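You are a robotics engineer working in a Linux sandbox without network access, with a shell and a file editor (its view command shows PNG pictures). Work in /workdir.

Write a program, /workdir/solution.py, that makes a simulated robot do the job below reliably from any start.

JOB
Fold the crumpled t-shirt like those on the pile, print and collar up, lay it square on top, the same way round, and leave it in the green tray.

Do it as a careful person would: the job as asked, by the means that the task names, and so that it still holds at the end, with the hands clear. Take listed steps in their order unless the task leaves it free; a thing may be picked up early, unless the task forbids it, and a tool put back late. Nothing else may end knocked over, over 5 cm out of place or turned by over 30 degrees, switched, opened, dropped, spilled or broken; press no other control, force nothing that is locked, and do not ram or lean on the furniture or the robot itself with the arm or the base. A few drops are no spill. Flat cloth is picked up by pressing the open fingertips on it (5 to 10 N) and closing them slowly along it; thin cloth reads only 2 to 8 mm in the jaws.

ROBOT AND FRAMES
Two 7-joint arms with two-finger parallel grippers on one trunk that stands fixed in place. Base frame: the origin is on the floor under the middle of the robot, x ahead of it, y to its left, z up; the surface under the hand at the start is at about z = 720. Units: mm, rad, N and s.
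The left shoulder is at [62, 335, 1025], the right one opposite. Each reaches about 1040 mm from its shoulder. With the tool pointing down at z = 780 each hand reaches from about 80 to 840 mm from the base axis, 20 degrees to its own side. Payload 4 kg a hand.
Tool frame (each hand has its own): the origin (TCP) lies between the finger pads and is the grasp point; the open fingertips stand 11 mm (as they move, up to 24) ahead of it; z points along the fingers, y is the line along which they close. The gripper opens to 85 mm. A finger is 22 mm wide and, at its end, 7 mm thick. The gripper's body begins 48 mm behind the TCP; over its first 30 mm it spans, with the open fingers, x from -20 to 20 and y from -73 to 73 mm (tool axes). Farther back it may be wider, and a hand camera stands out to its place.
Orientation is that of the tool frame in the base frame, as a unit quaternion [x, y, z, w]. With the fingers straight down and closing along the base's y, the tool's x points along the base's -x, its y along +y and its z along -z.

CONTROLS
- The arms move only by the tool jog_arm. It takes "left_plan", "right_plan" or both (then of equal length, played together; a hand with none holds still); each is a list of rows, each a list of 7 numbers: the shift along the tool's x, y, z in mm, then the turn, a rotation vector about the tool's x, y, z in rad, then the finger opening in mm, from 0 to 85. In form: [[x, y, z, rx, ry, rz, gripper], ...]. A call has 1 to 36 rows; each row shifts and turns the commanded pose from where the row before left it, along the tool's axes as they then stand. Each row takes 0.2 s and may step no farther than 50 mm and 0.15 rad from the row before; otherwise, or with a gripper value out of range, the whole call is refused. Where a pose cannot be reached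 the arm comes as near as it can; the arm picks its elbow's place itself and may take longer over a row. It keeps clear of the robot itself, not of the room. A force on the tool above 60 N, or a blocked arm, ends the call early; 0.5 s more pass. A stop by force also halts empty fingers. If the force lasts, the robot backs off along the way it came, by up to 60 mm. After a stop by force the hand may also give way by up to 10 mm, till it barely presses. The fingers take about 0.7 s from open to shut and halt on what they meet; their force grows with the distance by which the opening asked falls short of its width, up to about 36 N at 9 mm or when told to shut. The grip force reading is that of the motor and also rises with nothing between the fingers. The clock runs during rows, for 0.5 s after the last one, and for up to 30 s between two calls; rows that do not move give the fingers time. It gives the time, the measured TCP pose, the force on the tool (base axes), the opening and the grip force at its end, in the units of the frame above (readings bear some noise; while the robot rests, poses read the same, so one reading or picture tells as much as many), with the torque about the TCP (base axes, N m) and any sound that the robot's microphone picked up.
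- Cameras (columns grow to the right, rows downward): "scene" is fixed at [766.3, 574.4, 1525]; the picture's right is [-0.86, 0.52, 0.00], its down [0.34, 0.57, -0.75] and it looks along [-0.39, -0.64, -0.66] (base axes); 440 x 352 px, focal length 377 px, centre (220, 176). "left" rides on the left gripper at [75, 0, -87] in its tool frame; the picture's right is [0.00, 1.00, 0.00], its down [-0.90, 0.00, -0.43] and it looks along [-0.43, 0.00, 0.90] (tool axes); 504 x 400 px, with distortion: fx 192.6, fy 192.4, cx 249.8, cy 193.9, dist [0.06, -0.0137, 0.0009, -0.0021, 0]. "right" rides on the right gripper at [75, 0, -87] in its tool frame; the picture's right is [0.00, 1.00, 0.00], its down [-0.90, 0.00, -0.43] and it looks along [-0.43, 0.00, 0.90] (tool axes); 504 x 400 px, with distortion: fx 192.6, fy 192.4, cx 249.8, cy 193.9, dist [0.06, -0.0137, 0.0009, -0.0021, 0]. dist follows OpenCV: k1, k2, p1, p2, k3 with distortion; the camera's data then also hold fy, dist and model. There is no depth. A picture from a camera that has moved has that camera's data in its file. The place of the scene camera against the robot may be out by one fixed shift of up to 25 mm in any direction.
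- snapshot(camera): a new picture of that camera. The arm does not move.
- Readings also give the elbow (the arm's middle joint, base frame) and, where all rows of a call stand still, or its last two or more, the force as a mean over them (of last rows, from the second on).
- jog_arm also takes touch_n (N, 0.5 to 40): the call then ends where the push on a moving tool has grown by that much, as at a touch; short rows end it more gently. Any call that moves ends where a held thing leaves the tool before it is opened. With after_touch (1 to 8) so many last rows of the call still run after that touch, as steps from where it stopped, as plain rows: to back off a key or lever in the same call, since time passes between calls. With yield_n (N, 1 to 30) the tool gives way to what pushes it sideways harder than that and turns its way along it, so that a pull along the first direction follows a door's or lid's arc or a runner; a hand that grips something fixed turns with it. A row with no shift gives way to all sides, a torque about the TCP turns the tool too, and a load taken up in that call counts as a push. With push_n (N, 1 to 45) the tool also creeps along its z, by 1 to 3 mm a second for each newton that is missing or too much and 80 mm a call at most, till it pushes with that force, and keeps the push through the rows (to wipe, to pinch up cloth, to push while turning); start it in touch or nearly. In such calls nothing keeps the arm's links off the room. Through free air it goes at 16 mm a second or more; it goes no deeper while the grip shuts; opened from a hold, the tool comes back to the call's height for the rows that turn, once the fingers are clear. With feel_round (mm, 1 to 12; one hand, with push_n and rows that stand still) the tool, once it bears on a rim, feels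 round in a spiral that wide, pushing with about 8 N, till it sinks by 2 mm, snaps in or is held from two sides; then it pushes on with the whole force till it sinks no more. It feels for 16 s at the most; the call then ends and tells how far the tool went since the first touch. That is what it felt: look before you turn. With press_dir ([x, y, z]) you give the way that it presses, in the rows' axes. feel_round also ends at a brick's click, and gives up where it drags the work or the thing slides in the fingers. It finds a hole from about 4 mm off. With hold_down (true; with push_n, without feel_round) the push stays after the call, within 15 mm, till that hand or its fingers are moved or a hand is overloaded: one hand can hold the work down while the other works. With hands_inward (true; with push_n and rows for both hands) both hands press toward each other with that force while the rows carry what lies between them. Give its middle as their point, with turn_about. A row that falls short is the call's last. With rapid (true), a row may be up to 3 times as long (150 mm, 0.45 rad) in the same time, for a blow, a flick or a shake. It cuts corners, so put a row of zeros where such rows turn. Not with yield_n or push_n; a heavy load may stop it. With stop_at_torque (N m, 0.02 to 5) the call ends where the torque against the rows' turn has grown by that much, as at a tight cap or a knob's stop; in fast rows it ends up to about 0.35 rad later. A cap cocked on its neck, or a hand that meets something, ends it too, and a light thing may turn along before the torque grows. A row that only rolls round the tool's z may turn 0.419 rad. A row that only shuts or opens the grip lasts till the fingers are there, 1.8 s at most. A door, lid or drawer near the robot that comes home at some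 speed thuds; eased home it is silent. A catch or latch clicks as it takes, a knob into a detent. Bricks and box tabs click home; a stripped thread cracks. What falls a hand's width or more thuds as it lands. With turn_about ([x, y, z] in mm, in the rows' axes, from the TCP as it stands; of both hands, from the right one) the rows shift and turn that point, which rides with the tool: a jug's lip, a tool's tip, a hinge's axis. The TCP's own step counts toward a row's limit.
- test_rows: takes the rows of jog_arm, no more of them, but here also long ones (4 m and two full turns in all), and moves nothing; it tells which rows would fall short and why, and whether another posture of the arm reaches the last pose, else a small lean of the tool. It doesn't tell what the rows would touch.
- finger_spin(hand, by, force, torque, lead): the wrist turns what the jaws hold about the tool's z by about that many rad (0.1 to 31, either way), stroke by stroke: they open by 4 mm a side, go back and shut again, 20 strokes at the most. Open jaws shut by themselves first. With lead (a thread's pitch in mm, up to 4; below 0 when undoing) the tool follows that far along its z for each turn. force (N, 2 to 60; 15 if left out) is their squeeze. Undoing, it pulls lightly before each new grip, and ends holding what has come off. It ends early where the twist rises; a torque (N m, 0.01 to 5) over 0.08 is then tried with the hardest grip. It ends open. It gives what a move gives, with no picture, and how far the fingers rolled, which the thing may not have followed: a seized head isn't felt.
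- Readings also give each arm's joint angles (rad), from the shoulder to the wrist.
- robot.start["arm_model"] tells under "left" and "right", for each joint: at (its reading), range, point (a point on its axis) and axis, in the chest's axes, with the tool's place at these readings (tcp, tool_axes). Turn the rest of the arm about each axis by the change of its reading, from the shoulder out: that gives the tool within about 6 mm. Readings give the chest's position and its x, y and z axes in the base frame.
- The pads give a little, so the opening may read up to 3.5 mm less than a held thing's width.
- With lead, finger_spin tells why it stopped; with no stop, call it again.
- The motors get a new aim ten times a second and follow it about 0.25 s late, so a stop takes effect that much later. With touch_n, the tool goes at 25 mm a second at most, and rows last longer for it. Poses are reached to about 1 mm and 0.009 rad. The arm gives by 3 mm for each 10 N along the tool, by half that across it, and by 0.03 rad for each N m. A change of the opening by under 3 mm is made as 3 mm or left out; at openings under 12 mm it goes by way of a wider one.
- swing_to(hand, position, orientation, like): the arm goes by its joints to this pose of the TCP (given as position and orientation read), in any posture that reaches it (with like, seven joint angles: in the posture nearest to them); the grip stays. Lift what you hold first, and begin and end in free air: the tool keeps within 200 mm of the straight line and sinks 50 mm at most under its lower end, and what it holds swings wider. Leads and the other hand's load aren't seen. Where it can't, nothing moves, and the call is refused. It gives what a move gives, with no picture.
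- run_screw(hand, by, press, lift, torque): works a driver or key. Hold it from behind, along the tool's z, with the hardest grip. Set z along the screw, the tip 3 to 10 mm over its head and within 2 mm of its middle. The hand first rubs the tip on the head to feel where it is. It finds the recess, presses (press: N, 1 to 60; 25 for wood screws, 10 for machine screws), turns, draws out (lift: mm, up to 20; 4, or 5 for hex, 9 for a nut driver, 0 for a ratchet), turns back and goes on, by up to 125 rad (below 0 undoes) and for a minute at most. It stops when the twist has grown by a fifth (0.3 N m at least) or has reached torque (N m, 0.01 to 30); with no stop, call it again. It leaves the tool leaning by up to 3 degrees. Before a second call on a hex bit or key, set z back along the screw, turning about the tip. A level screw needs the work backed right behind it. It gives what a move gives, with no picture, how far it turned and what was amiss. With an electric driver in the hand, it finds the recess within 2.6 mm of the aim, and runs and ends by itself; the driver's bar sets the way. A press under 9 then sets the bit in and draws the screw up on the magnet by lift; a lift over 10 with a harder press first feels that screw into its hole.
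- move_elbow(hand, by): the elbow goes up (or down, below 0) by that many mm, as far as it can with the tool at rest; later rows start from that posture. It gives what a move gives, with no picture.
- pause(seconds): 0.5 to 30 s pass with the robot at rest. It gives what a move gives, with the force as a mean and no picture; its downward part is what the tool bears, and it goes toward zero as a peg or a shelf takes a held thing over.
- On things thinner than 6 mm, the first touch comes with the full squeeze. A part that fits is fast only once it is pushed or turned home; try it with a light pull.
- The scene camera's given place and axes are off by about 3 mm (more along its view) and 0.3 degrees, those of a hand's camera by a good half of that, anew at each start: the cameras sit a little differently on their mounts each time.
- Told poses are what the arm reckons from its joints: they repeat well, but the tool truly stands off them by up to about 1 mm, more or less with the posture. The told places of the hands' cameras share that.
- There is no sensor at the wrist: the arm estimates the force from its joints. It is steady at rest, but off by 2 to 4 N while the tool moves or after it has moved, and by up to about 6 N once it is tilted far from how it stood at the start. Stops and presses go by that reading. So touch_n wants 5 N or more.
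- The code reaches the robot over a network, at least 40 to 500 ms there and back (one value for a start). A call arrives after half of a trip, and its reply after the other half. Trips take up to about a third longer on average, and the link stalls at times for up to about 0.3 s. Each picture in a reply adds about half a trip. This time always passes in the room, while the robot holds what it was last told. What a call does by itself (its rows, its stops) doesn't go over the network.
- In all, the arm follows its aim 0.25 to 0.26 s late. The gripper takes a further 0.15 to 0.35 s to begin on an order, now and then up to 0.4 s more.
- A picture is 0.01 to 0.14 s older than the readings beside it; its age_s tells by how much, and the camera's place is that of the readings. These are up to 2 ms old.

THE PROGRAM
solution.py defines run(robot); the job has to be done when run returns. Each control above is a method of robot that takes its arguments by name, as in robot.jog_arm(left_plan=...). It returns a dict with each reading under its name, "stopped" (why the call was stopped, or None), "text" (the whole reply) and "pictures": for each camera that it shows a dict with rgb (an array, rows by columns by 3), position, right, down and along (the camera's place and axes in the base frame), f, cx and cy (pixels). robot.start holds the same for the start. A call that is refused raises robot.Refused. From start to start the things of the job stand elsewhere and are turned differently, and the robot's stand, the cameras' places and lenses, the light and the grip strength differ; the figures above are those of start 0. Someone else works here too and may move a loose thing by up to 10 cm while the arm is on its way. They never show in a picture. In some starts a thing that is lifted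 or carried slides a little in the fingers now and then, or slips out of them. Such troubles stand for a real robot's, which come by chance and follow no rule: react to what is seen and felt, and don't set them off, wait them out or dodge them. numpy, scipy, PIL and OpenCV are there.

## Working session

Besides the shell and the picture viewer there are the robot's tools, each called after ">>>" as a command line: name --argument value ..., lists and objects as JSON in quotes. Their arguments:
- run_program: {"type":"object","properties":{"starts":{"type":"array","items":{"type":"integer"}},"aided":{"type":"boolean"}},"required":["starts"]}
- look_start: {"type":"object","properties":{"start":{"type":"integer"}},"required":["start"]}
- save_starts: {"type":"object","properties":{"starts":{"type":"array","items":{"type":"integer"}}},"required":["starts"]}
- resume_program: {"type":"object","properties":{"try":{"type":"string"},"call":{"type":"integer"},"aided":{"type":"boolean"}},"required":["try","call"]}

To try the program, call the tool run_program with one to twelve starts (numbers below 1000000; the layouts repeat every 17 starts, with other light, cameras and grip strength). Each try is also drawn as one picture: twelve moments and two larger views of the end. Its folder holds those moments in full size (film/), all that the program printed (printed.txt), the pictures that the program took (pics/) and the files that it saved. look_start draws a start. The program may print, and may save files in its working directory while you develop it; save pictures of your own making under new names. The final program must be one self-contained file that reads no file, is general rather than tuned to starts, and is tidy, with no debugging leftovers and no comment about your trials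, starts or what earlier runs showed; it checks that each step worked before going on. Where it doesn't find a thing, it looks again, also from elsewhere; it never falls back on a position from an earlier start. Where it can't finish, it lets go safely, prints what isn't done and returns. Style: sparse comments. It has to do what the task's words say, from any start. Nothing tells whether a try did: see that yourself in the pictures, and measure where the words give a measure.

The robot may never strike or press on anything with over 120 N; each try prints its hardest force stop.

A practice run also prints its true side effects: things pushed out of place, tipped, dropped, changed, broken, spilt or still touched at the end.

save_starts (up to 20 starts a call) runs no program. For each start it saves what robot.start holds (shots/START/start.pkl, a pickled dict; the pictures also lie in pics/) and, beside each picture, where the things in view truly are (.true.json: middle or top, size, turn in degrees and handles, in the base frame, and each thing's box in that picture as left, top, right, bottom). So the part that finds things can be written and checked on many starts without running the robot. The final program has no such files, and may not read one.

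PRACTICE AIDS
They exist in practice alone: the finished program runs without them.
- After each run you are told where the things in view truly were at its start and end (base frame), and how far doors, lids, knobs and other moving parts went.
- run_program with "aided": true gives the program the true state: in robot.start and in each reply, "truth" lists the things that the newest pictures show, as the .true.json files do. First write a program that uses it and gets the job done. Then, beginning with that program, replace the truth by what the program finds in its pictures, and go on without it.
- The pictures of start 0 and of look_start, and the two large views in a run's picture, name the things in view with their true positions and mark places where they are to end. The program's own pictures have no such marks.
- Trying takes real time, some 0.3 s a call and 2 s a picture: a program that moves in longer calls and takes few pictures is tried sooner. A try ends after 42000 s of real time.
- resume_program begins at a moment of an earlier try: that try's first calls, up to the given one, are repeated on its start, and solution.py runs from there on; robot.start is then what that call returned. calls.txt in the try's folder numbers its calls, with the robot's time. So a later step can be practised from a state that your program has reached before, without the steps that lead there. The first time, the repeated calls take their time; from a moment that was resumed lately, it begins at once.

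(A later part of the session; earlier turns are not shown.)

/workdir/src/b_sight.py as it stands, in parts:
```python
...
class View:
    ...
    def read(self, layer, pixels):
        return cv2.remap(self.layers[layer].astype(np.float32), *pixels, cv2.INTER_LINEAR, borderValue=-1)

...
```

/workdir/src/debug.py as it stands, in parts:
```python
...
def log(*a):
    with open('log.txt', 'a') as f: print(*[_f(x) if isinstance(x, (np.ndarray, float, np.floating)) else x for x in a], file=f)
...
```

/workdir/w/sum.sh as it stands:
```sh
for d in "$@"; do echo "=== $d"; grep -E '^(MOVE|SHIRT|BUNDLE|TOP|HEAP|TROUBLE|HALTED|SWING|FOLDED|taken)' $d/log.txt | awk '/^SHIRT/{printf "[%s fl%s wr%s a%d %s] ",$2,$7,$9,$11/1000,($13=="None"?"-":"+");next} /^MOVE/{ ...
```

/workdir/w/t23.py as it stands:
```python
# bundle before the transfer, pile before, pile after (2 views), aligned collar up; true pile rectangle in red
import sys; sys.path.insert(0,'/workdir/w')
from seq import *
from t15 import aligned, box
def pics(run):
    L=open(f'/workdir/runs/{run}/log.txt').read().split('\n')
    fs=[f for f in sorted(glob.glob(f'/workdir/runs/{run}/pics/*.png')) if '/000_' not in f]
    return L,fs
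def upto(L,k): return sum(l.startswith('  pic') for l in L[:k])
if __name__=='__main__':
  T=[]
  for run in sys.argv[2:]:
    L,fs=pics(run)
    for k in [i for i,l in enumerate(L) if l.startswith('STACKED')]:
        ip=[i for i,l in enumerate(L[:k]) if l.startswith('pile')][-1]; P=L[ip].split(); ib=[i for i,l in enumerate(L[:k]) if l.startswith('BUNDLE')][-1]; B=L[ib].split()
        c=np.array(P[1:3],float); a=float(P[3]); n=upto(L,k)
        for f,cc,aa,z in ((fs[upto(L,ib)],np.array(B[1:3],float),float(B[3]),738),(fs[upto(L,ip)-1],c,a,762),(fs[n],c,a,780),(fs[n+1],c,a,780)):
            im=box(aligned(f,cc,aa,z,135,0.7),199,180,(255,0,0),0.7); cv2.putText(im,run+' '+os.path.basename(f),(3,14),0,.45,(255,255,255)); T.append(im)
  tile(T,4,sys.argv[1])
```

View /workdir/w/o1.png

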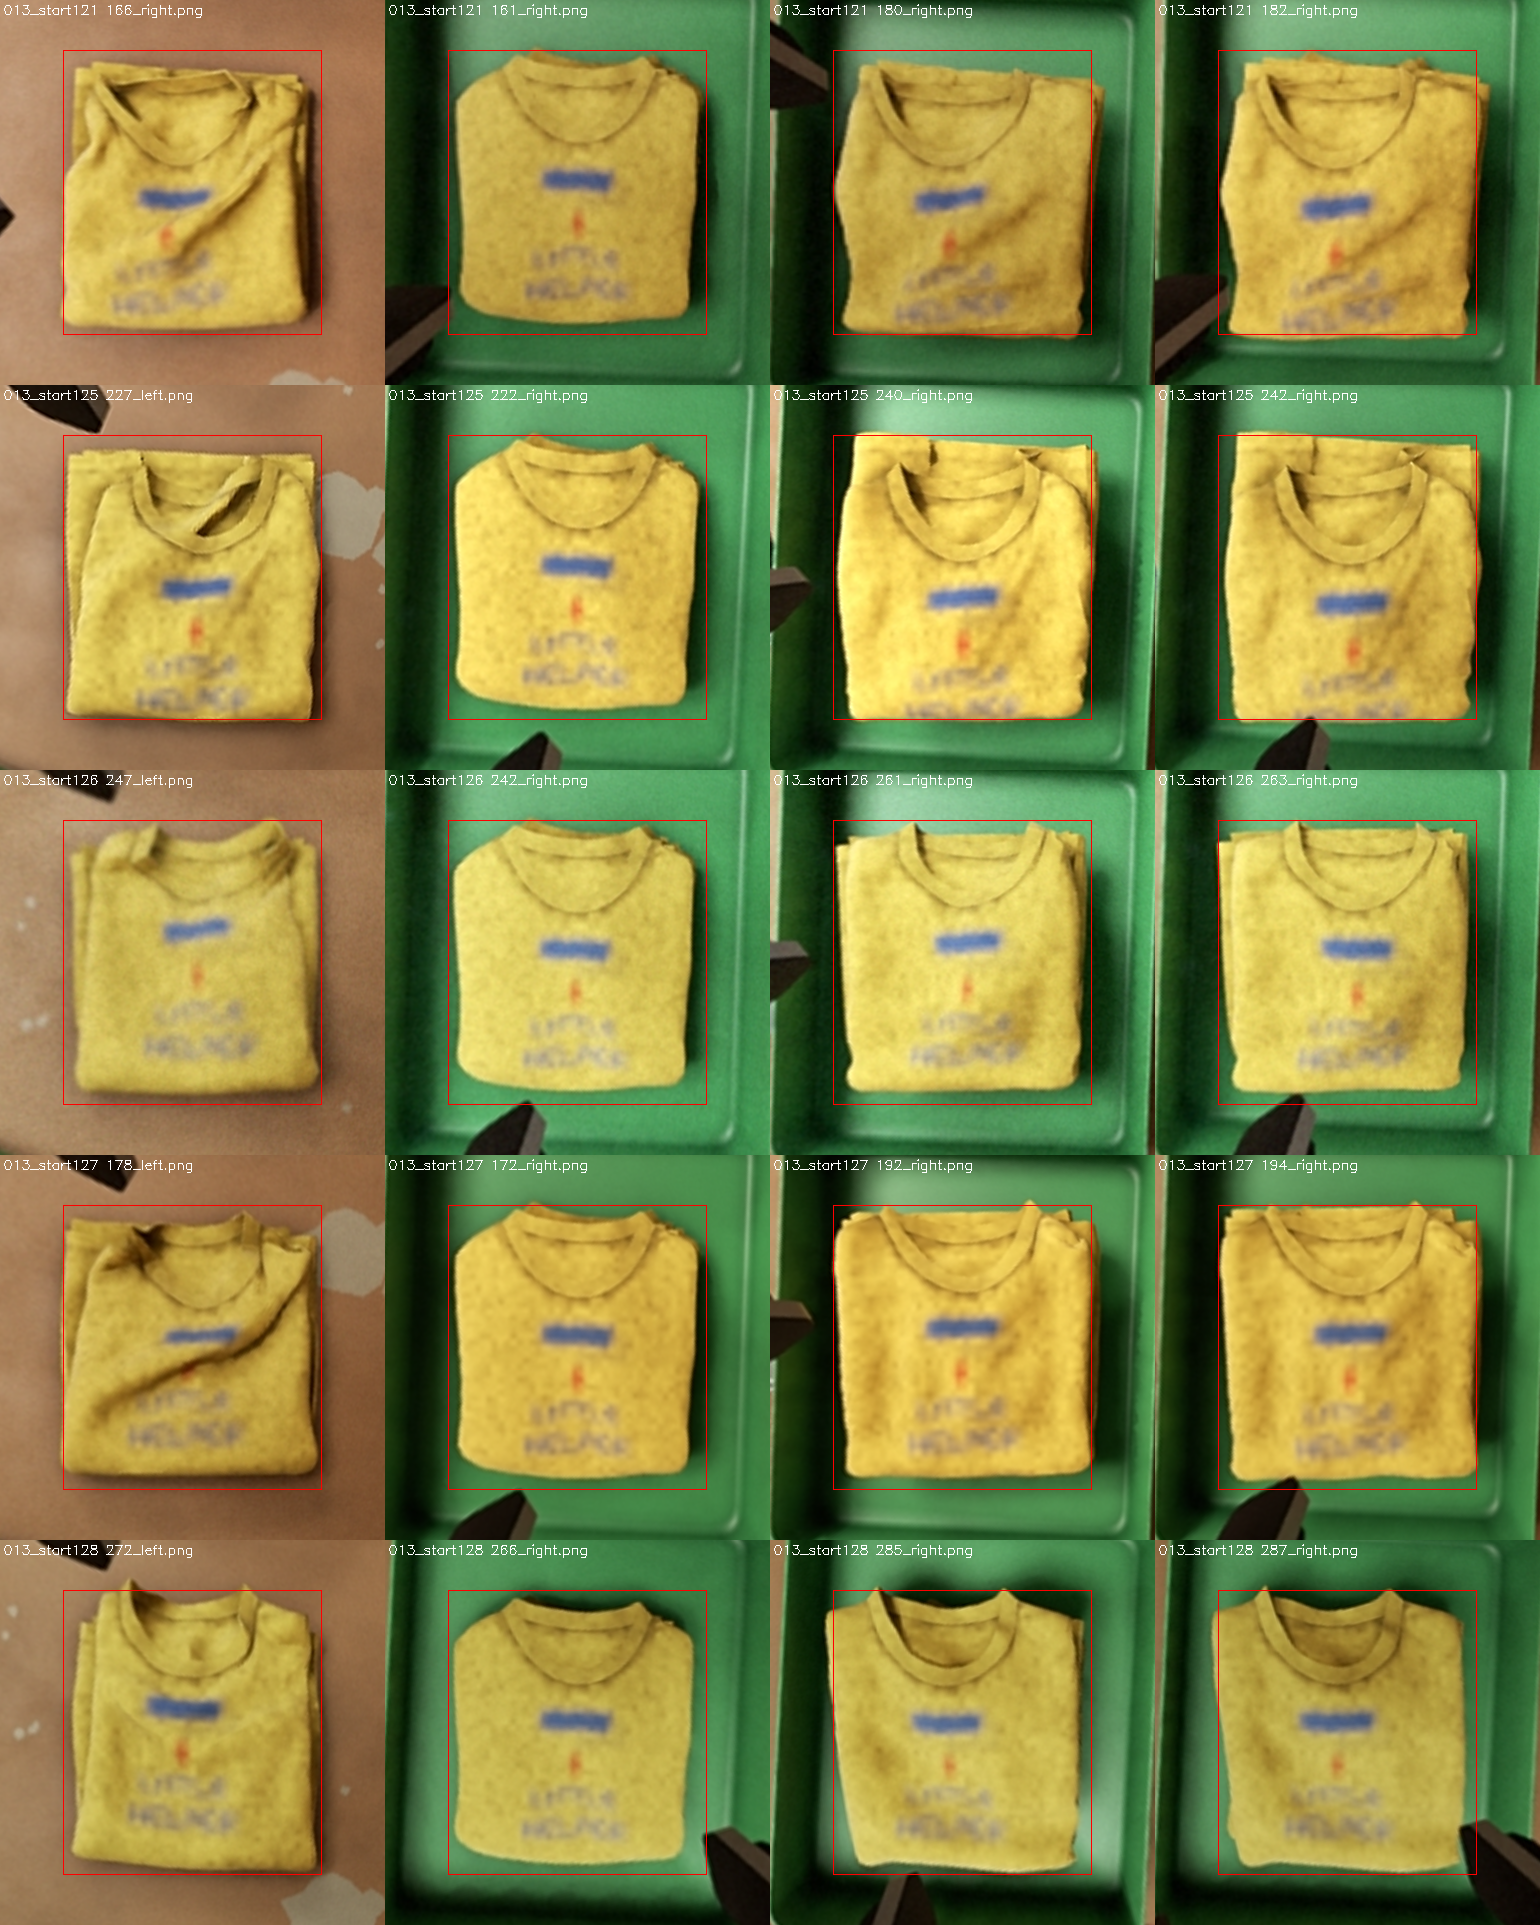

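View /workdir/w/o2.png

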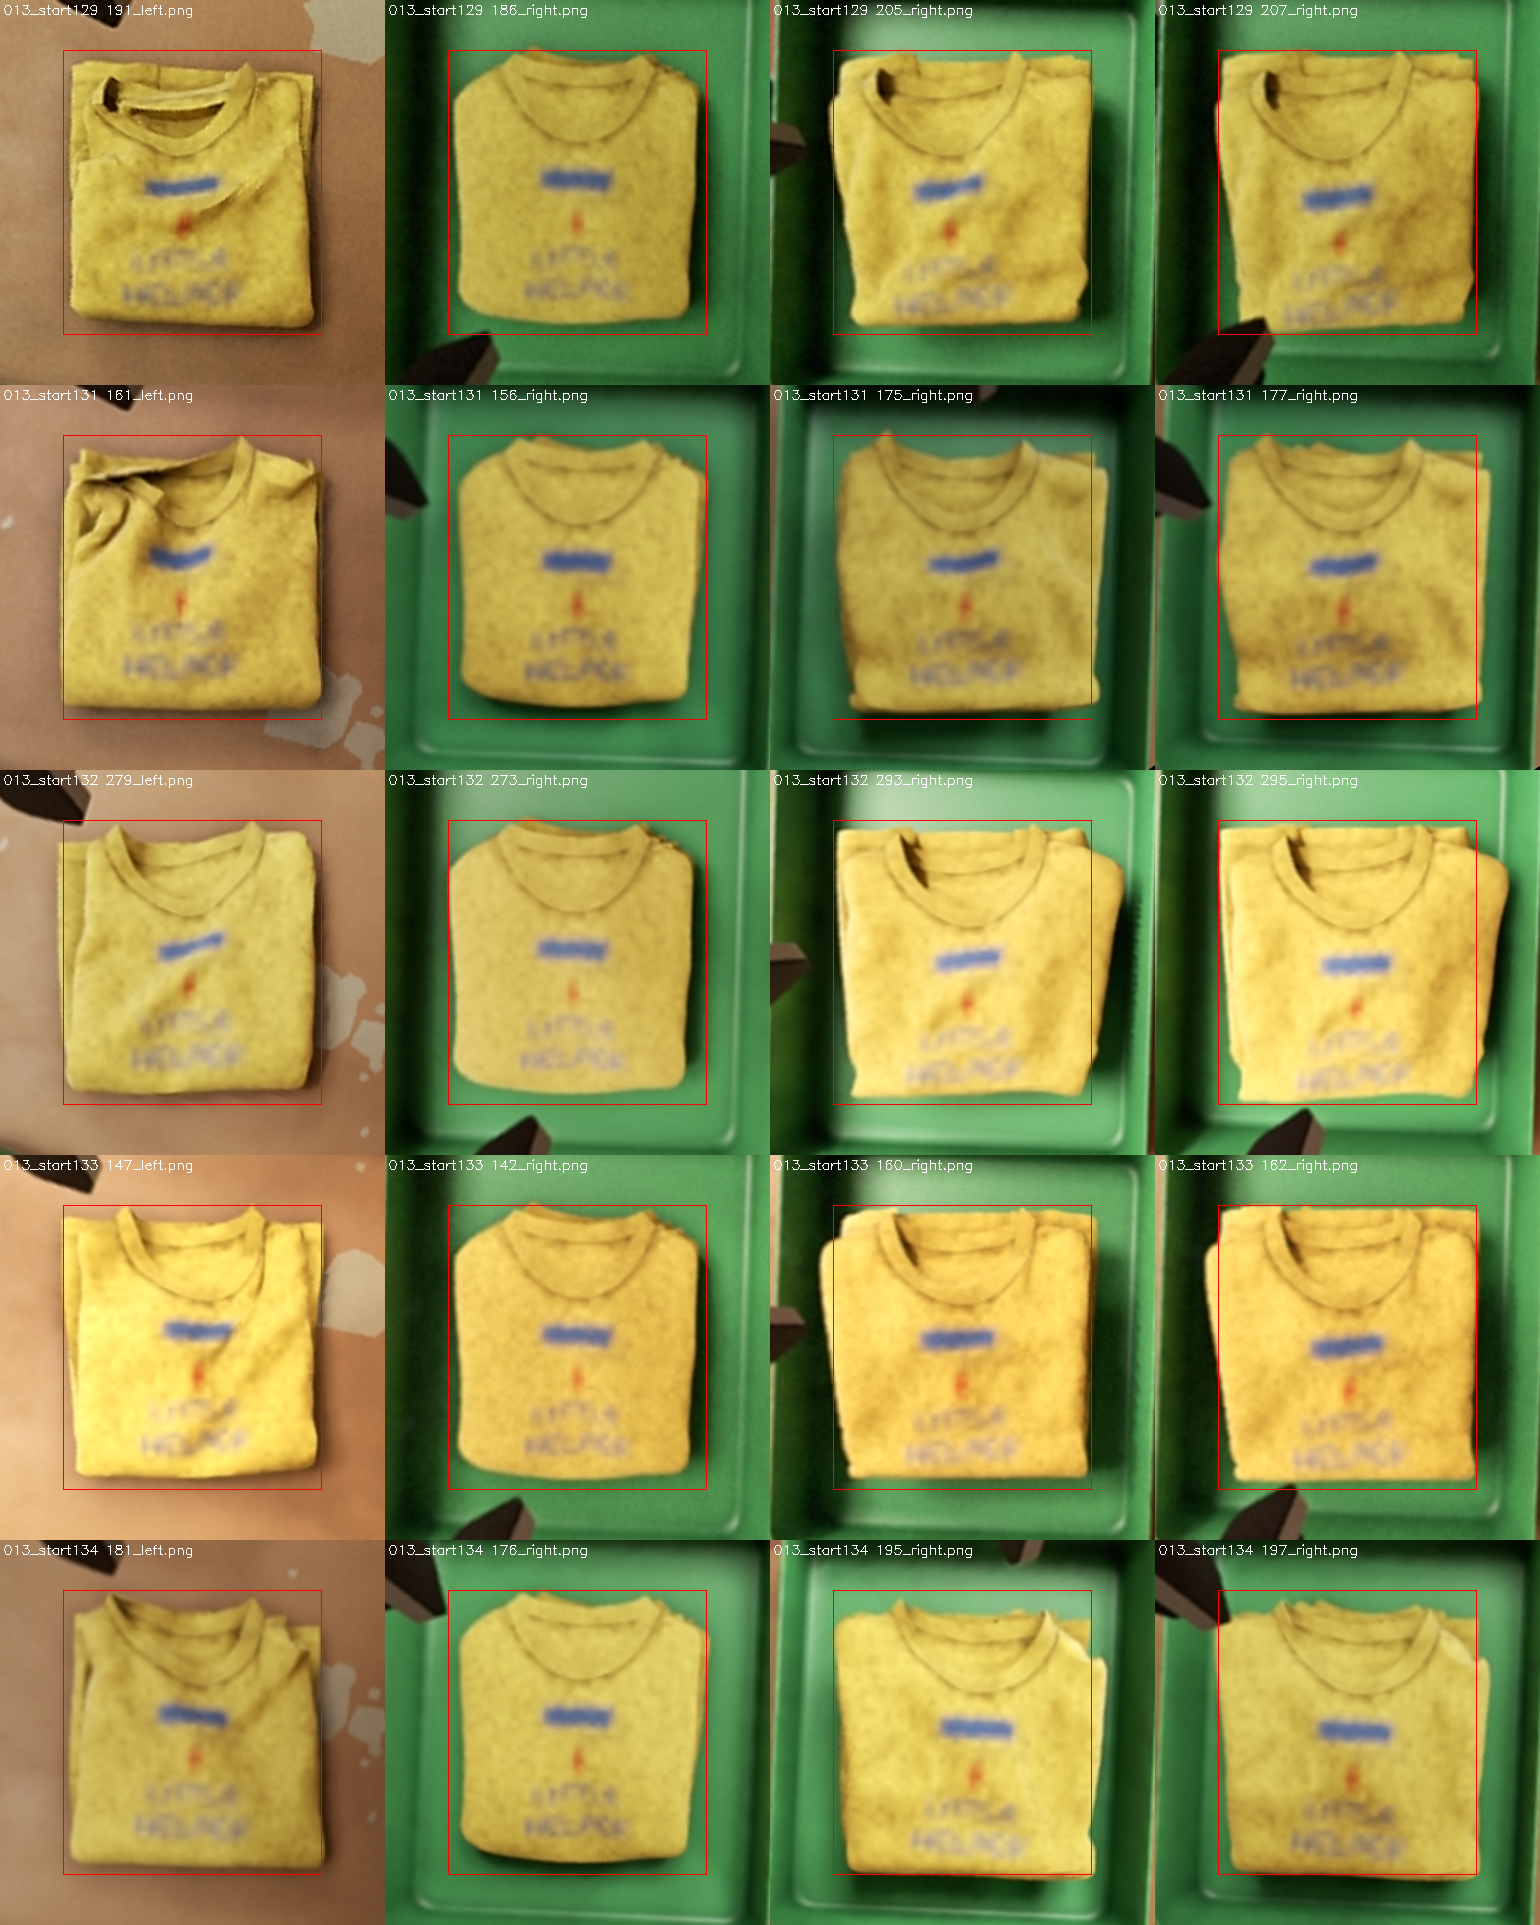

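```bash
cd /workdir && python3 w/t21.py runs/013_*; bash w/sum.sh runs/013_*
```

```text
tart121 table ( -88, -83) (  75, -85) (  87,  81) ( -91,  85) | pile (-101, -82) (  76,-102) (  88,  72) ( -94,  72) z 779 772 774 786 | neck (  75,   4) top 802.0 | -5.75 -4.53 178 175 -6.33 6.92 -0.01 | mypile (   2,  -2)
tart125 table ( -99, -81) (  92, -86) (  92,  90) ( -91,  87) | pile ( -92, -86) (  92, -94) (  99,  79) (-101,  67) z 775 775 771 785 | neck (  69,  -0) top 799.0 | 0.51 -3.68 191 172 -14 -3.18 -0.01 | mypile (   2,  -2)
tart126 table ( -83, -83) (  81, -86) (  84,  80) ( -89,  76) | pile ( -79, -88) (  93, -88) (  82,  92) ( -85,  74) z 769 772 772 784 | neck (  88, -10) top 805.0 | 1.62 -1.28 172 162 13 -6.85 0.04 | mypile (   2,  -3)
tart127 table ( -83, -85) (  82, -89) (  91,  87) ( -82,  91) | pile ( -80, -96) (  89, -94) (  94,  84) ( -86,  79) z 769 770 765 777 | neck (  86,   1) top 799.0 | 3.06 -3.24 180 177 13 -1.78 0.02 | mypile (   1,  -5)
tart128 table ( -97, -83) (  69, -90) (  81,  81) ( -83,  84) | pile ( -86, -87) (  83, -87) (  84,  92) ( -89,  70) z 781 765 789 779 | neck (  91,  14) top 800.0 | -0.08 5.46 185 167 7.52 8.72 0.02 | mypile (  -0,  -1)
tart129 table ( -89, -84) (  83, -87) (  93,  86) ( -87,  74) | pile ( -84, -87) (  91, -92) (  88,  90) ( -89,  71) z 773 764 760 779 | neck (  79,   8) top 804.0 | 1.55 -2.30 177 173 0.46 6.14 0.05 | mypile (  -2,  -2)
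tart131 table ( -92, -85) (  76, -92) (  89,  81) ( -91,  89) | pile ( -91, -97) (  85, -95) (  78,  84) ( -98,  70) z 775 777 764 782 | neck (  80,   3) top 799.0 | -2.92 -5.01 179 179 8.07 -0.67 -0.02 | mypile (  -4,  -7)
tart132 table ( -86, -75) (  87, -78) (  89,  95) ( -87,  83) | pile ( -88, -88) (  98, -89) (  92,  87) ( -92,  66) z 782 769 772 789 | neck (  78,  -6) top 798.0 | 1.18 -15 181 188 0.77 -5.93 0.06 | mypile (   2,  -8)
tart133 table ( -85, -85) (  87, -95) (  92,  93) ( -91,  76) | pile ( -88, -89) (  96, -98) (  94,  94) ( -92,  71) z 785 763 754 783 | neck (  82,  -1) top 797.0 | 1.57 2.09 178 183 4.49 0.37 0.00 | mypile (  -1,  -3)
tart134 table ( -96, -89) (  79, -91) (  84,  87) ( -87,  88) | pile (-101, -97) (  79, -92) (  76,  84) ( -99,  75) z 773 775 777 781 | neck (  72,  -7) top 798.0 | -8.91 -1.78 180 178 1.17 -8.17 -0.03 | mypile (  -2,  -5)
=== runs/013_start121
tip [0.45 fl229 wr41 a52 -] ends [0.83 fl179 wr58 a88 +] shoulders [0.83 fl14 wr12 a113 -] hem HALTED HALTED [0.92 fl7.79 wr3.41 a116 -]  81 83 85 86 86 85 82 83 83 | 142 144 144 145 145 175 196 191 155 83 85 85 86 87 86 86 87 85 | 85 84 84 83 83 81 79 78 78
BUNDLE 505 -6.32 1.45 183 168 -4.28 5.84 
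BUNDLE 505 -6.52 1.46 185 167 -4.11 6.09 
TOP 796 774 798 -5.75 -4.53 178 175 -6.33 6.92 -0.01 
=== runs/013_start122
tip [0.37 fl183 wr24 a55 -] ends [0.69 fl104 wr23 a93 -] hem [0.90 fl16 wr2.23 a118 -]  82 83 85 87 87 87 87 89 91 | 143 141 143 145 145 192 217 226 160 82 84 87 91 95 97 101 105 108 | 87 86 83 79 76 73 70 67 66
TROUBLE a move was stopped in row 5 (right hand): the held thing left the tool; the commanded pose is now the measured one [0.61 fl219 wr183 a49 -] hem [0.58 fl163 wr25 a70 -] hem [0.50 fl151 wr20 a68 -] ends [0.57 fl171 wr38 a82 -] shoulders [0.89 fl11 wr4.55 a115 -]  79 79 79 79 79 79 81 83 81 | 145 145 145 143 143 175 174 169 151 79 81 81 83 83 85 87 90 89 | 89 90 89 86 87 85 83 85 73
TROUBLE the shirt slipped from the fingers [0.51 fl222 wr28 a31 -] tip [0.40 fl229 wr29 a50 -] ends [0.65 fl181 wr110 a78 +] shoulders [0.83 fl7.79 wr3.79 a111 -]  84 87 86 85 84 83 83 83 82 | 138 143 145 145 143 165 171 170 160 85 87 86 86 85 85 84 84 84 | 90 87 80 82 80 80 82 83 85
TROUBLE the shirt slipped from the fingers 
=== runs/013_start125
tip [0.36 fl142 wr53 a54 -] ends [0.68 fl101 wr33 a92 -] hem [0.86 fl9 wr3.06 a115 -]  89 85 82 77 77 72 69 69 65 | 147 147 147 145 146 177 187 170 152
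TROUBLE a side fold is crooked [0.59 fl75 wr41 a85 -] ends [0.46 fl220 wr161 a57 -] tip [0.42 fl246 wr169 a49 -] ends [0.69 fl201 wr154 a74 +] shoulders [0.72 fl18 wr8.95 a108 -] hem [0.82 fl13 wr3.09 a112 -]  88 88 89 90 87 87 84 83 80 | 139 142 142 143 144 180 192 174 134 89 90 89 88 88 85 84 82 78 | 89 88 85 85 84 81 79 80 81
BUNDLE 559 163 1.65 193 179 -6.36 -3.55 
BUNDLE 558 163 1.63 192 179 -6.30 -5.00 
TOP 792 772 796 0.51 -3.68 191 172 -14 -3.18 -0.01 
=== runs/013_start126
tip [0.38 fl188 wr31 a49 -] ends [0.80 fl179 wr41 a87 +] shoulders [0.72 fl24 wr6.72 a107 -] hem [0.90 fl17 wr2.14 a114 -]  84 83 82 81 79 75 66 64 59 | 139 141 143 145 147 186 198 190 159
TROUBLE a side fold is crooked [0.64 fl75 wr24 a86 -] ends [0.45 fl213 wr150 a65 -] shoulders HALTED HALTED [0.43 fl167 wr18 a56 -] tip [0.39 fl187 wr26 a54 -] ends [0.73 fl196 wr151 a76 +] shoulders [0.68 fl23 wr13 a106 -] hem [0.90 fl14 wr2.39 a114 -]  86 86 82 80 78 76 71 70 67 | 141 143 143 143 144 185 205 189 151 86 85 82 81 78 77 70 70 67 | 83 83 83 80 78 76 75 73 71
BUNDLE 538 199 1.74 176 169 19 -3.60 
BUNDLE 538 199 1.74 178 169 19 -3.46 
TOP 796 780 800 1.62 -1.28 172 162 13 -6.85 0.04 
=== runs/013_start127
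tip [0.45 fl198 wr42 a53 -] ends [0.83 fl173 wr53 a89 +] shoulders [0.83 fl12 wr5.70 a112 -] hem [0.89 fl14 wr3.01 a114 -]  90 89 89 89 90 90 86 86 84 | 137 139 141 140 142 185 194 184 163 91 91 89 90 92 92 89 88 88 | 83 83 83 81 77 74 74 74 74
BUNDLE 502 93 1.61 182 176 5.39 -9 
BUNDLE 502 93 1.61 183 176 5.85 -10 
TOP 792 778 794 3.06 -3.24 180 177 13 -1.78 0.02 
=== runs/013_start128
tip [0.46 fl194 wr33 a57 -] ends [0.69 fl100 wr27 a93 -] hem [0.85 fl12 wr2.75 a113 -]  80 80 81 81 80 79 79 79 78 | 140 142 143 144 146 177 180 170 149 79 82 81 81 82 80 80 80 79 | 82 84 83 81 78 78 78 78 79
BUNDLE 557 144 1.63 174 169 19 -12 
TROUBLE the folded shirt is not like those on the pile [0.51 fl232 wr62 a28 +] tip [0.57 fl226 wr27 a42 +] tip [0.45 fl172 wr42 a63 +] ends [0.53 fl247 wr157 a43 -] hem [0.79 fl20 wr4.04 a109 -] shoulders [0.74 fl13 wr7.59 a108 -] hem [0.84 fl14 wr4.30 a112 -]  77 81 83 83 83 83 83 86 85 | 135 137 139 141 143 186 191 189 166 77 82 85 83 83 83 84 87 87 | 87 85 81 78 77 76 72 73 71
BUNDLE 551 145 1.64 189 170 13 7.55 
BUNDLE 551 145 1.66 189 169 13 7.12 
TOP 792 780 794 -0.08 5.46 185 167 7.52 8.72 0.02 
=== runs/013_start129
tip [0.44 fl271 wr65 a51 -] ends [0.76 fl171 wr57 a87 +] shoulders [0.77 fl17 wr10 a110 -] hem [0.85 fl19 wr12 a113 -] shoulders [0.86 fl18 wr4.90 a114 -]  83 84 83 85 85 87 85 85 85 | 145 145 147 147 147 184 196 185 152 83 85 85 89 89 89 89 91 91 | 85 81 79 77 75 73 71 71 78
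BUNDLE 550 85 1.61 185 173 0.97 3.68 
BUNDLE 550 85 1.62 186 171 1.42 3.22 
TOP 798 776 802 1.55 -2.30 177 173 0.46 6.14 0.05 
=== runs/013_start131
tip [0.52 fl192 wr27 a57 -] ends [0.83 fl173 wr58 a88 +] shoulders [0.85 fl8.99 wr4.28 a110 -] hem [0.95 fl15 wr3.12 a117 -]  90 90 90 92 92 91 91 93 91 | 139 142 144 144 147 170 212 202 152 89 90 92 94 96 97 97 101 101 | 87 88 86 86 83 81 79 77 75
BUNDLE 473 107 1.63 179 182 14 5.01 
BUNDLE 473 107 1.63 180 182 15 4.98 
TOP 794 776 796 -2.92 -5.01 179 179 8.07 -0.67 -0.02 
=== runs/013_start132
tip [0.38 fl225 wr16 a45 -] ends [0.42 fl191 wr145 a69 -] shoulders [0.59 fl54 wr13 a100 -] hem [0.85 fl25 wr4.22 a112 -] shoulders [0.84 fl9.00 wr2.60 a111 -]  68 70 71 72 67 67 65 65 62 | 138 140 140 141 141 176 181 168 154
TROUBLE a side fold is crooked [0.60 fl87 wr35 a80 -] ends [0.47 fl210 wr164 a61 -] tip [0.37 fl219 wr200 a64 -] ends [0.64 fl131 wr23 a82 -] hem [0.98 fl13 wr8.18 a115 +] shoulders [0.56 fl75 wr16 a94 -] ends [0.58 fl189 wr28 a80 -] shoulders [0.79 fl12 wr3.72 a110 -]  87 86 83 84 84 84 84 85 86 | 135 138 139 140 140 186 212 208 154 87 86 85 88 91 92 92 93 93 | 77 76 75 72 70 69 66 69 59
BUNDLE 676 149 1.57 182 180 8.43 -2.06 
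BUNDLE 675 149 1.57 182 178 8.35 -2.64 
TOP 792 772 798 1.18 -15 181 188 0.77 -5.93 0.06 
TROUBLE the shirt does not lie neatly on the pile 
=== runs/013_start133
tip [0.37 fl200 wr22 a46 -] ends [0.70 fl99 wr30 a91 -] hem [0.87 fl13 wr2.22 a116 -]  85 87 85 85 83 83 84 83 84 | 139 141 142 143 145 180 186 179 156 85 86 85 85 83 83 84 84 84 | 92 89 84 81 81 79 78 78 78
BUNDLE 441 178 1.58 183 181 9 -4.15 
BUNDLE 440 178 1.58 184 180 8.60 -4.94 
TOP 794 776 798 1.57 2.09 178 183 4.49 0.37 0.00 
=== runs/013_start134
tip [0.38 fl217 wr15 a46 -] ends [0.47 fl209 wr145 a68 -] tip [0.45 fl263 wr176 a51 +] ends [0.78 fl196 wr143 a80 +] shoulders [0.75 fl21 wr7.76 a108 -] hem [0.91 fl10 wr2.18 a116 -]  83 83 85 86 87 88 87 88 87 | 143 144 144 144 145 185 198 186 160 83 83 86 88 89 89 89 89 88 | 86 86 87 85 82 79 77 77 76
BUNDLE 577 4.71 1.44 186 178 12 1.94 
BUNDLE 578 4.81 1.44 186 178 12 2.30 
TOP 792 780 796 -8.91 -1.78 180 178 1.17 -8.17 -0.03 
=== runs/013_start135
tip [0.40 fl195 wr40 a48 -] ends [0.85 fl177 wr112 a88 +] shoulders [0.72 fl19 wr8.28 a108 -] hem [0.90 fl10 wr1.62 a114 -]  90 90 90 88 87 87 85 87 88 | 142 142 143 144 144 165 178 175 161 89 90 90 88 87 88 86 87 88 | 88 87 85 84 79 79 79 80 81
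BUNDLE 505 122 1.59 180 187 8.49 1.36 
BUNDLE 504 121 1.57 178 188 9 1.09 
TROUBLE the folded shirt is not like those on the pile [0.50 fl219 wr67 a32 +] tip [0.51 fl272 wr180 a37 -] tip [0.43 fl235 wr35 a59 -] ends [0.68 fl109 wr41 a91 -] hem [0.98 fl12 wr8.70 a113 +] shoulders 
TROUBLE the shirt does not come to lie flat 
```

```bash
cd /workdir && cat > w/t34.py <<'E'
# slant of each side-fold pinch vs first measured crease error
import sys,re,numpy as np
for run in sys.argv[1:]:
    L=open(run+'/log.txt').read().split('\n'); way=None; n=0; first=True
    for i,l in enumerate(L):
        if l.startswith('SHIRT'): way=float(l.split()[4]); n=0
        if l.startswith('carry'):
            hands=re.findall(r"'(\w+)'",l); v=np.array(l[l.index(']')+1:].split(),float); P={'left':v[1:8],'right':v[8:15]}; first=True; D=[]
        if l.startswith('pinched'): pw=l
        if l.startswith('DRAW'): D.append(l.split()[1:])
        if l.startswith('FOLDED'):
            side=1 if n==0 else -1; n+=1
            inward=-side*np.array([-np.sin(way),np.cos(way)])
            s=[]
            for j,h in enumerate(hands):
                yaw=P[h][3]; u=np.array([np.cos(way),np.sin(way)])
                cl=np.array([-np.sin(yaw),np.cos(yaw)]); cl*=np.sign(cl@inward)
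                errs=[('%.0f'%(float(d[4*j+2])-float(d[4*j+1])) if d[4*j+2]!='None' else 'N') for d in D]
                s.append('%s slant %5.2f lean %.2f err %-12s'%(h[0],cl@u,np.hypot(*P[h][4:6]),' '.join(errs)))
            print(run[-3:],'%2d'%side,*s,l[7:].split('|')[0 if side==1 else 1])
E
python3 w/t34.py runs/013_*
```

```text
121  1 l slant -0.00 lean 0.00 err 10 5 -1      r slant -0.00 lean 0.00 err 7 3 -1       81 83 85 86 86 85 82 83 83 
121 -1 l slant  0.00 lean 0.00 err 7 2          r slant  0.00 lean 0.00 err 12 1          85 84 84 83 83 81 79 78 78
122  1 r slant -0.00 lean 0.06 err 11 0         l slant -0.00 lean 0.00 err 3 2          82 83 85 87 87 87 87 89 91 
122 -1 r slant  0.00 lean 0.00 err 4 -2         l slant  0.00 lean 0.00 err 7 -3          87 86 83 79 76 73 70 67 66
122  1 r slant -0.00 lean 0.03 err 8 -4         l slant -0.00 lean 0.00 err 13 0         79 79 79 79 79 79 81 83 81 
122 -1 r slant  0.00 lean 0.00 err 7 -0         l slant  0.00 lean 0.00 err 16 0          89 90 89 86 87 85 83 85 73
122  1 r slant -0.00 lean 0.00 err 3 3 -1       l slant -0.00 lean 0.00 err 8 7 1        84 87 86 85 84 83 83 83 82 
122 -1 r slant  0.00 lean 0.00 err 8 -5 -6      l slant  0.00 lean 0.00 err 14 3 1        90 87 80 82 80 80 82 83 85
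125  1 l slant  0.00 lean 0.00 err -4           r slant -0.65 lean 0.18 err -17          89 85 82 77 77 72 69 69 65 
125  1 l slant  0.00 lean 0.00 err 2 2 -2       r slant -0.34 lean 0.21 err 7 4 1        88 88 89 90 87 87 84 83 80 
125 -1 l slant -0.00 lean 0.00 err 1            r slant -0.00 lean 0.00 err 0             89 88 85 85 84 81 79 80 81
126  1 l slant  0.00 lean 0.00 err 1            r slant -0.65 lean 0.33 err -18          84 83 82 81 79 75 66 64 59 
126  1 l slant -0.00 lean 0.00 err 7 2          r slant -0.65 lean 0.30 err -14 -14      86 86 82 80 78 76 71 70 67 
126 -1 l slant  0.00 lean 0.00 err -2           r slant  0.00 lean 0.00 err -1            83 83 83 80 78 76 75 73 71
127  1 l slant  0.00 lean 0.00 err 7 4 0        r slant  0.00 lean 0.00 err 5 4 -1       90 89 89 89 90 90 86 86 84 
127 -1 l slant -0.00 lean 0.00 err 4 1          r slant -0.00 lean 0.00 err 6 1           83 83 83 81 77 74 74 74 74
128  1 l slant -0.00 lean 0.00 err 5 5 3        r slant -0.34 lean 0.15 err -1 -1 -0     80 80 81 81 80 79 79 79 78 
128 -1 l slant  0.00 lean 0.00 err 4 -1         r slant  0.00 lean 0.00 err 10 3          82 84 83 81 78 78 78 78 79
128  1 l slant  0.00 lean 0.00 err 12 2         r slant  0.00 lean 0.12 err 11 3         77 81 83 83 83 83 83 86 85 
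128 -1 l slant -0.00 lean 0.00 err -1           r slant -0.00 lean 0.00 err -4            87 85 81 78 77 76 72 73 71
129  1 l slant  0.00 lean 0.00 err 8 1 -2       r slant  0.00 lean 0.03 err 12 6 1       83 84 83 85 85 87 85 85 85 
129 -1 l slant -0.00 lean 0.00 err 3 -2 -2      r slant -0.00 lean 0.00 err 11 5 0        85 81 79 77 75 73 71 71 78
131  1 l slant -0.00 lean 0.00 err 8 1          r slant -0.00 lean 0.00 err 10 2         90 90 90 92 92 91 91 93 91 
131 -1 l slant  0.00 lean 0.00 err 2 1          r slant  0.00 lean 0.00 err 4 1           87 88 86 86 83 81 79 77 75
132  1 l slant  0.34 lean 0.24 err -15          r slant -0.89 lean 0.36 err -20          68 70 71 72 67 67 65 65 62 
132  1 l slant  0.64 lean 0.18 err -1           r slant -0.65 lean 0.43 err -2           87 86 83 84 84 84 84 85 86 
132 -1 l slant  0.00 lean 0.00 err 0 -2         r slant  0.00 lean 0.00 err 7 0           77 76 75 72 70 69 66 69 59
133  1 l slant  0.00 lean 0.00 err 3 -2 -3      r slant  0.00 lean 0.00 err 10 5 0       85 87 85 85 83 83 84 83 84 
133 -1 l slant -0.00 lean 0.12 err 0            r slant -0.34 lean 0.00 err 2             92 89 84 81 81 79 78 78 78
134  1 l slant  0.34 lean 0.09 err 10 4 -2      r slant -0.00 lean 0.00 err 7 4 0        83 83 85 86 87 88 87 88 87 
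134 -1 l slant  0.00 lean 0.00 err 0 0          r slant  0.00 lean 0.00 err 3 2           86 86 87 85 82 79 77 77 76
135  1 l slant  0.00 lean 0.00 err 5 1 -2       r slant  0.00 lean 0.00 err 6 3 0        90 90 90 88 87 87 85 87 88 
135 -1 l slant -0.00 lean 0.00 err 2            r slant -0.00 lean 0.00 err -4            88 87 85 84 79 79 79 80 81
```

```bash
cd /workdir && cat > w/t35.py <<'E'
# fold-over pinches: forces before closing and widths after
import sys,re,numpy as np
for run in sys.argv[1:]:
    L=open(run+'/log.txt').read().split('\n'); n=0; on=False; mv=[]
    for i,l in enumerate(L):
        if l.startswith('SHIRT'): n=0; on=False
        if l.startswith('FOLDED'): n+=1; F=l
        if l.startswith('carry') and n==2: on=True; n=3; out=[run[-12:], l[6:l.index(']')+1], 'sh %s/%s'%(F.split('|')[0].split()[-1],F.split()[-1])]
        if l.startswith(' . t'): mv.append(l)
        if on and l.startswith('pinched'):
            k=[j for j in range(len(mv)-1,0,-1) if ' n1 ' not in mv[j]]
            f=lambda m:' '.join('%s z%s F%s'%(a,b,c) for a,b,c in re.findall(r'([lr])\[\S+ \S+ (\d+) .*?F\S+,\S+,(\S+)',m) if int(b)<724)
            out.append('| '+f(mv[-2])+' -> '+' '.join(l.split()[1:][:len(l.split()[1:])//2]))
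        if on and l.startswith(('carried','TROUBLE')): print(*out,'||',l[:40]); on=False
E
python3 w/t35.py runs/013_* runs/012_* runs/011_*
```

```text
013_start121 ['right', 'left'] sh 85/78 | l z720 F-1 r z720 F5 -> 3.10 2.90 || carried 2.90 2.40
013_start122 ['left', 'right'] sh 108/66 | l z720 F10 r z720 F-0 -> 3.60 0.00 | r z719 F-0 -> 3.90 || TROUBLE a move was stopped in row 5 (rig
013_start122 ['left', 'right'] sh 89/73 | l z720 F6 -> 3.90 | r z720 F3 -> 0.00 | r z719 F0 -> 0.30 | r z718 F0 -> 1.10 || carried 3.60 0.00
013_start122 ['left', 'right'] sh 84/85 | l z720 F6 -> 3.60 | r z720 F5 -> 1.10 || carried 3.60 0.80
013_start125 ['left', 'right'] sh 78/81 | l z720 F1 -> 3.20 | r z720 F2 -> 1.20 || carried 3.20 1.20
013_start126 ['left', 'right'] sh 67/71 | l z720 F6 -> 2.90 | r z720 F-1 -> 2.60 || carried 2.60 2.60
013_start127 ['right', 'left'] sh 88/74 | r z720 F3 -> 2.40 | l z720 F1 -> 1.30 || carried 2.40 1.30
013_start128 ['right', 'left'] sh 79/79 | r z720 F5 -> 3.70 | l z720 F4 -> 3.10 || carried 3.70 3.10
013_start128 ['right', 'left'] sh 87/71 | r z720 F3 -> 4.10 | l z720 F4 -> 3.10 || carried 3.70 2.70
013_start129 ['right', 'left'] sh 91/78 | r z720 F2 -> 3.60 | l z720 F2 -> 3.60 || carried 3.60 3.10
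013_start131 ['right', 'left'] sh 101/75 | r z720 F2 -> 4.10 | l z720 F3 -> 4.40 || carried 4.10 3.30
013_start132 ['right', 'left'] sh 93/59 | r z720 F7 -> 3.20 | l z720 F5 -> 0.00 | l z719 F3 -> 6.80 || carried 2.00 2.00
013_start133 ['left', 'right'] sh 84/78 | l z720 F4 -> 5.50 | r z720 F2 -> 2.20 || carried 4.40 2.20
013_start134 ['right', 'left'] sh 88/76 | l z720 F10 r z720 F4 -> 2.80 3.90 || carried 2.50 3.10
013_start135 ['left', 'right'] sh 88/81 | l z720 F5 -> 4.10 | r z720 F2 -> 3.00 || carried 3.70 3.00
012_start102 ['right', 'left'] sh 84/86 | r z720 F4 -> 2.80 | l z720 F2 -> 2.80 || carried 2.40 2.80
012_start103 ['left', 'right'] sh 82/78 | l z720 F5 -> 4.50 | r z720 F5 -> 2.10 || carried 3.90 1.50
012_start105 ['left', 'right'] sh 77/86 | l z720 F3 -> 1.90 | r z720 F2 -> 2.70 || carried 1.90 2.40
012_start106 ['left', 'right'] sh 89/79 | l z720 F3 -> 3.50 | r z720 F3 -> 4.50 || carried 3.50 3.50
012_start107 ['right', 'left'] sh 78/84 | r z720 F3 -> 2.10 | l z720 F5 -> 3.20 || carried 1.60 2.80
012_start109 ['left', 'right'] sh 70/85 | l z720 F5 -> 3.70 | r z720 F2 -> 2.80 || carried 3.10 2.80
012_start110 ['right', 'left'] sh 93/67 | r z720 F2 -> 2.90 | l z720 F3 -> 2.50 || carried 2.90 2.50
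012_start113 ['left', 'right'] sh 88/88 | l z720 F-1 -> 2.40 | r z720 F5 -> 2.80 || carried 2.40 2.40
012_start115 ['right', 'left'] sh 64/88 | r z720 F3 -> 2.90 | l z720 F4 -> 0.00 | l z719 F3 -> 6.70 || carried 1.90 1.90
012_start118 ['left', 'right'] sh 77/87 | l z720 F4 -> 3.20 | r z720 F2 -> 3.20 || carried 2.70 2.70
011_start100 ['right', 'left'] sh 106/78 | l z720 F7 r z720 F2 -> 4.00 2.80 || carried 2.80 2.00
011_start100 ['right', 'left'] sh 99/85 | l z720 F2 r z720 F6 -> 4.40 0.80 | l z719 F3 -> 2.40 || carried 3.60 1.60
011_start100 ['right', 'left'] sh 95/85 | l z720 F0 r z720 F4 -> 3.20 0.00 | l z719 F-2 -> 2.40 || carried 3.20 2.40
011_start101 ['left', 'right'] sh 90/82 | l z720 F3 -> 3.90 | r z720 F4 -> 4.50 || carried 2.70 3.60
011_start101 ['right', 'left'] sh 102/81 | r z720 F2 -> 3.60 | l z720 F8 -> 0.30 | l z719 F4 -> 6.30 || carried 3.30 4.80
011_start101 ['left', 'right'] sh 91/77 | l z720 F4 -> 4.50 | r z720 F4 -> 0.00 | r z719 F3 -> 2.10 || carried 3.60 0.30
011_start101 ['right', 'left'] sh 98/82 | r z720 F5 -> 0.00 | r z719 F4 -> 4.50 | l z720 F4 -> 3.60 || carried 3.60 3.60
/011_start86 ['left', 'right'] sh 90/91 | l z720 F8 -> 4.00 | r z720 F5 -> 2.30 || carried 3.60 2.10
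/011_start87 ['right', 'left'] sh 100/83 | l z720 F6 r z720 F6 -> 5.60 3.80 || carried 3.10 2.40
/011_start87 ['right', 'left'] sh 95/88 | l z720 F9 r z720 F4 -> 3.50 3.50 || carried 3.50 2.80
/011_start88 ['left', 'right'] sh 89/92 | l z720 F10 r z720 F3 -> 4.40 2.90 || carried 2.90 2.40
/011_start88 ['left', 'right'] sh 92/96 | l z720 F6 r z720 F1 -> 4.00 5.30 || carried 3.30 2.00
/011_start89 ['left', 'right'] sh 87/89 | l z720 F6 -> 4.00 | r z720 F3 -> 3.10 || carried 3.60 3.10
/011_start89 ['right', 'left'] sh 92/82 | r z720 F6 -> 6.10 | l z720 F5 -> 2.70 || carried 4.00 2.10
/011_start90 ['right', 'left'] sh 84/92 | r z720 F4 -> 3.80 | l z720 F6 -> 4.80 || carried 3.50 1.60
/011_start90 ['right', 'left'] sh 90/85 | r z720 F3 -> 3.80 | l z720 F4 -> 0.60 | l z719 F6 -> 4.80 || carried 3.50 4.50
/011_start90 ['right', 'left'] sh 86/94 | l z720 F4 r z720 F4 -> 3.50 3.80 || carried 3.20 3.80
/011_start92 ['left', 'right'] sh 85/87 | l z720 F3 -> 4.00 | r z720 F6 -> 3.10 || carried 3.70 1.90
/011_start92 ['left', 'right'] sh 96/83 | l z720 F3 -> 3.70 | r z720 F6 -> 3.70 || carried 3.10 3.10
/011_start92 ['left', 'right'] sh 87/80 | l z720 F3 -> 4.00 | r z720 F2 -> 1.90 || carried 4.00 1.90
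/011_start94 ['right', 'left'] sh 104/79 | r z720 F-1 -> 2.80 | l z720 F3 -> 0.40 | l z719 F2 -> 4.40 || carried 2.40 4.40
/011_start94 ['right', 'left'] sh 96/82 | r z720 F5 -> 3.60 | l z720 F3 -> 4.00 || carried 2.40 4.00
/011_start97 ['right', 'left'] sh 89/88 | r z720 F2 -> 2.90 | l z720 F5 -> 2.00 || carried 2.40 2.00
/011_start97 ['right', 'left'] sh 87/89 | l z720 F1 r z720 F3 -> 3.50 0.00 | l z719 F1 -> 4.00 || carried 2.90 4.00
/011_start97 ['right', 'left'] sh 91/89 | r z720 F4 -> 3.50 | l z720 F4 -> 2.00 || carried 3.30 2.00
/011_start98 ['right', 'left'] sh 85/79 | r z720 F3 -> 5.20 | l z720 F4 -> 4.10 || carried 3.20 3.20
/011_start99 ['left', 'right'] sh 87/85 | l z720 F5 -> 2.40 | r z720 F5 -> 3.30 || carried 2.40 3.50
```

```bash
cd /workdir && for s in 121 126 128 132 134; do grep '^  truth' runs/013_start$s/log.txt | tail -1; done; cat w/t30.py; ls runs/013_start126
```

```text
  truth centre=693 -719 778 corners=699 -590 771 562 -700 773 685 -833 785 805 -733 778 top_z=802 own_corners=603 -661 775 657 -622 774 713 -669 773 702 -724 781 lies_open=0.29 neck=621 -663 774
  truth centre=762 -346 779 corners=725 -225 772 636 -382 772 786 -458 784 869 -319 769 top_z=805 own_corners=663 -336 773 702 -265 774 791 -301 782 763 -361 769 lies_open=0.28 neck=687 -293 772
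  truth centre=568 -417 778 corners=505 -322 779 463 -472 781 625 -522 765 677 -351 789 top_z=800 own_corners=672 -401 779 642 -466 775 578 -456 773 582 -416 770 lies_open=0.27 neck=661 -427 771
  truth centre=657 -412 777 corners=706 -281 772 545 -372 789 608 -512 782 780 -441 769 top_z=798 own_corners=725 -318 778 763 -405 775 690 -466 773 660 -428 776 lies_open=0.30 neck=730 -372 770
  truth centre=680 -739 777 corners=747 -634 773 571 -672 775 606 -844 777 776 -804 780 top_z=798 own_corners=596 -791 774 586 -726 778 673 -716 770 682 -762 772 lies_open=0.29 neck=593 -755 779
# pile views with the mask's outline
import sys; sys.path.insert(0,'/workdir/w')
from t23 import *
T=[]
for a in sys.argv[2:]:
    run,i=a.split(':'); L,fs=pics(run); k=[j for j,l in enumerate(L) if l.startswith('pile ')][int(i)]; n=upto(L,k)
    P=L[k].split(); c=np.array(P[1:3],float); an=float(P[3]); vs=[View(load(f[:-4])) for f in fs[n-2:n]]
    tray=container(vs,'tray'); p=pile_in(vs,tray); print(a,p.size,p.z)
    for f,v in zip(fs[n-2:n],vs):
        im=aligned(f,c,an,p.z-4,140,0.7)
        for e,col in ((p.edge,(255,0,0)),(outline(v.mask('cloth',p.z-4)&tray),(0,0,255))):
            q=(e-c)@frame_of(heading(an)).T; cv2.polylines(im,[np.c_[(140-q[:,1])/.7,(140-q[:,0])/.7].astype('i4')],True,col,1)
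        cv2.putText(im,a[4:]+' %.0f %.0f z%.0f'%(*p.size,p.z),(3,14),0,.45,(255,255,255)); T.append(im)
tile(T,4,sys.argv[1])
calls.txt
film
film.png
log.txt
pics
printed.txt
solution.py
```

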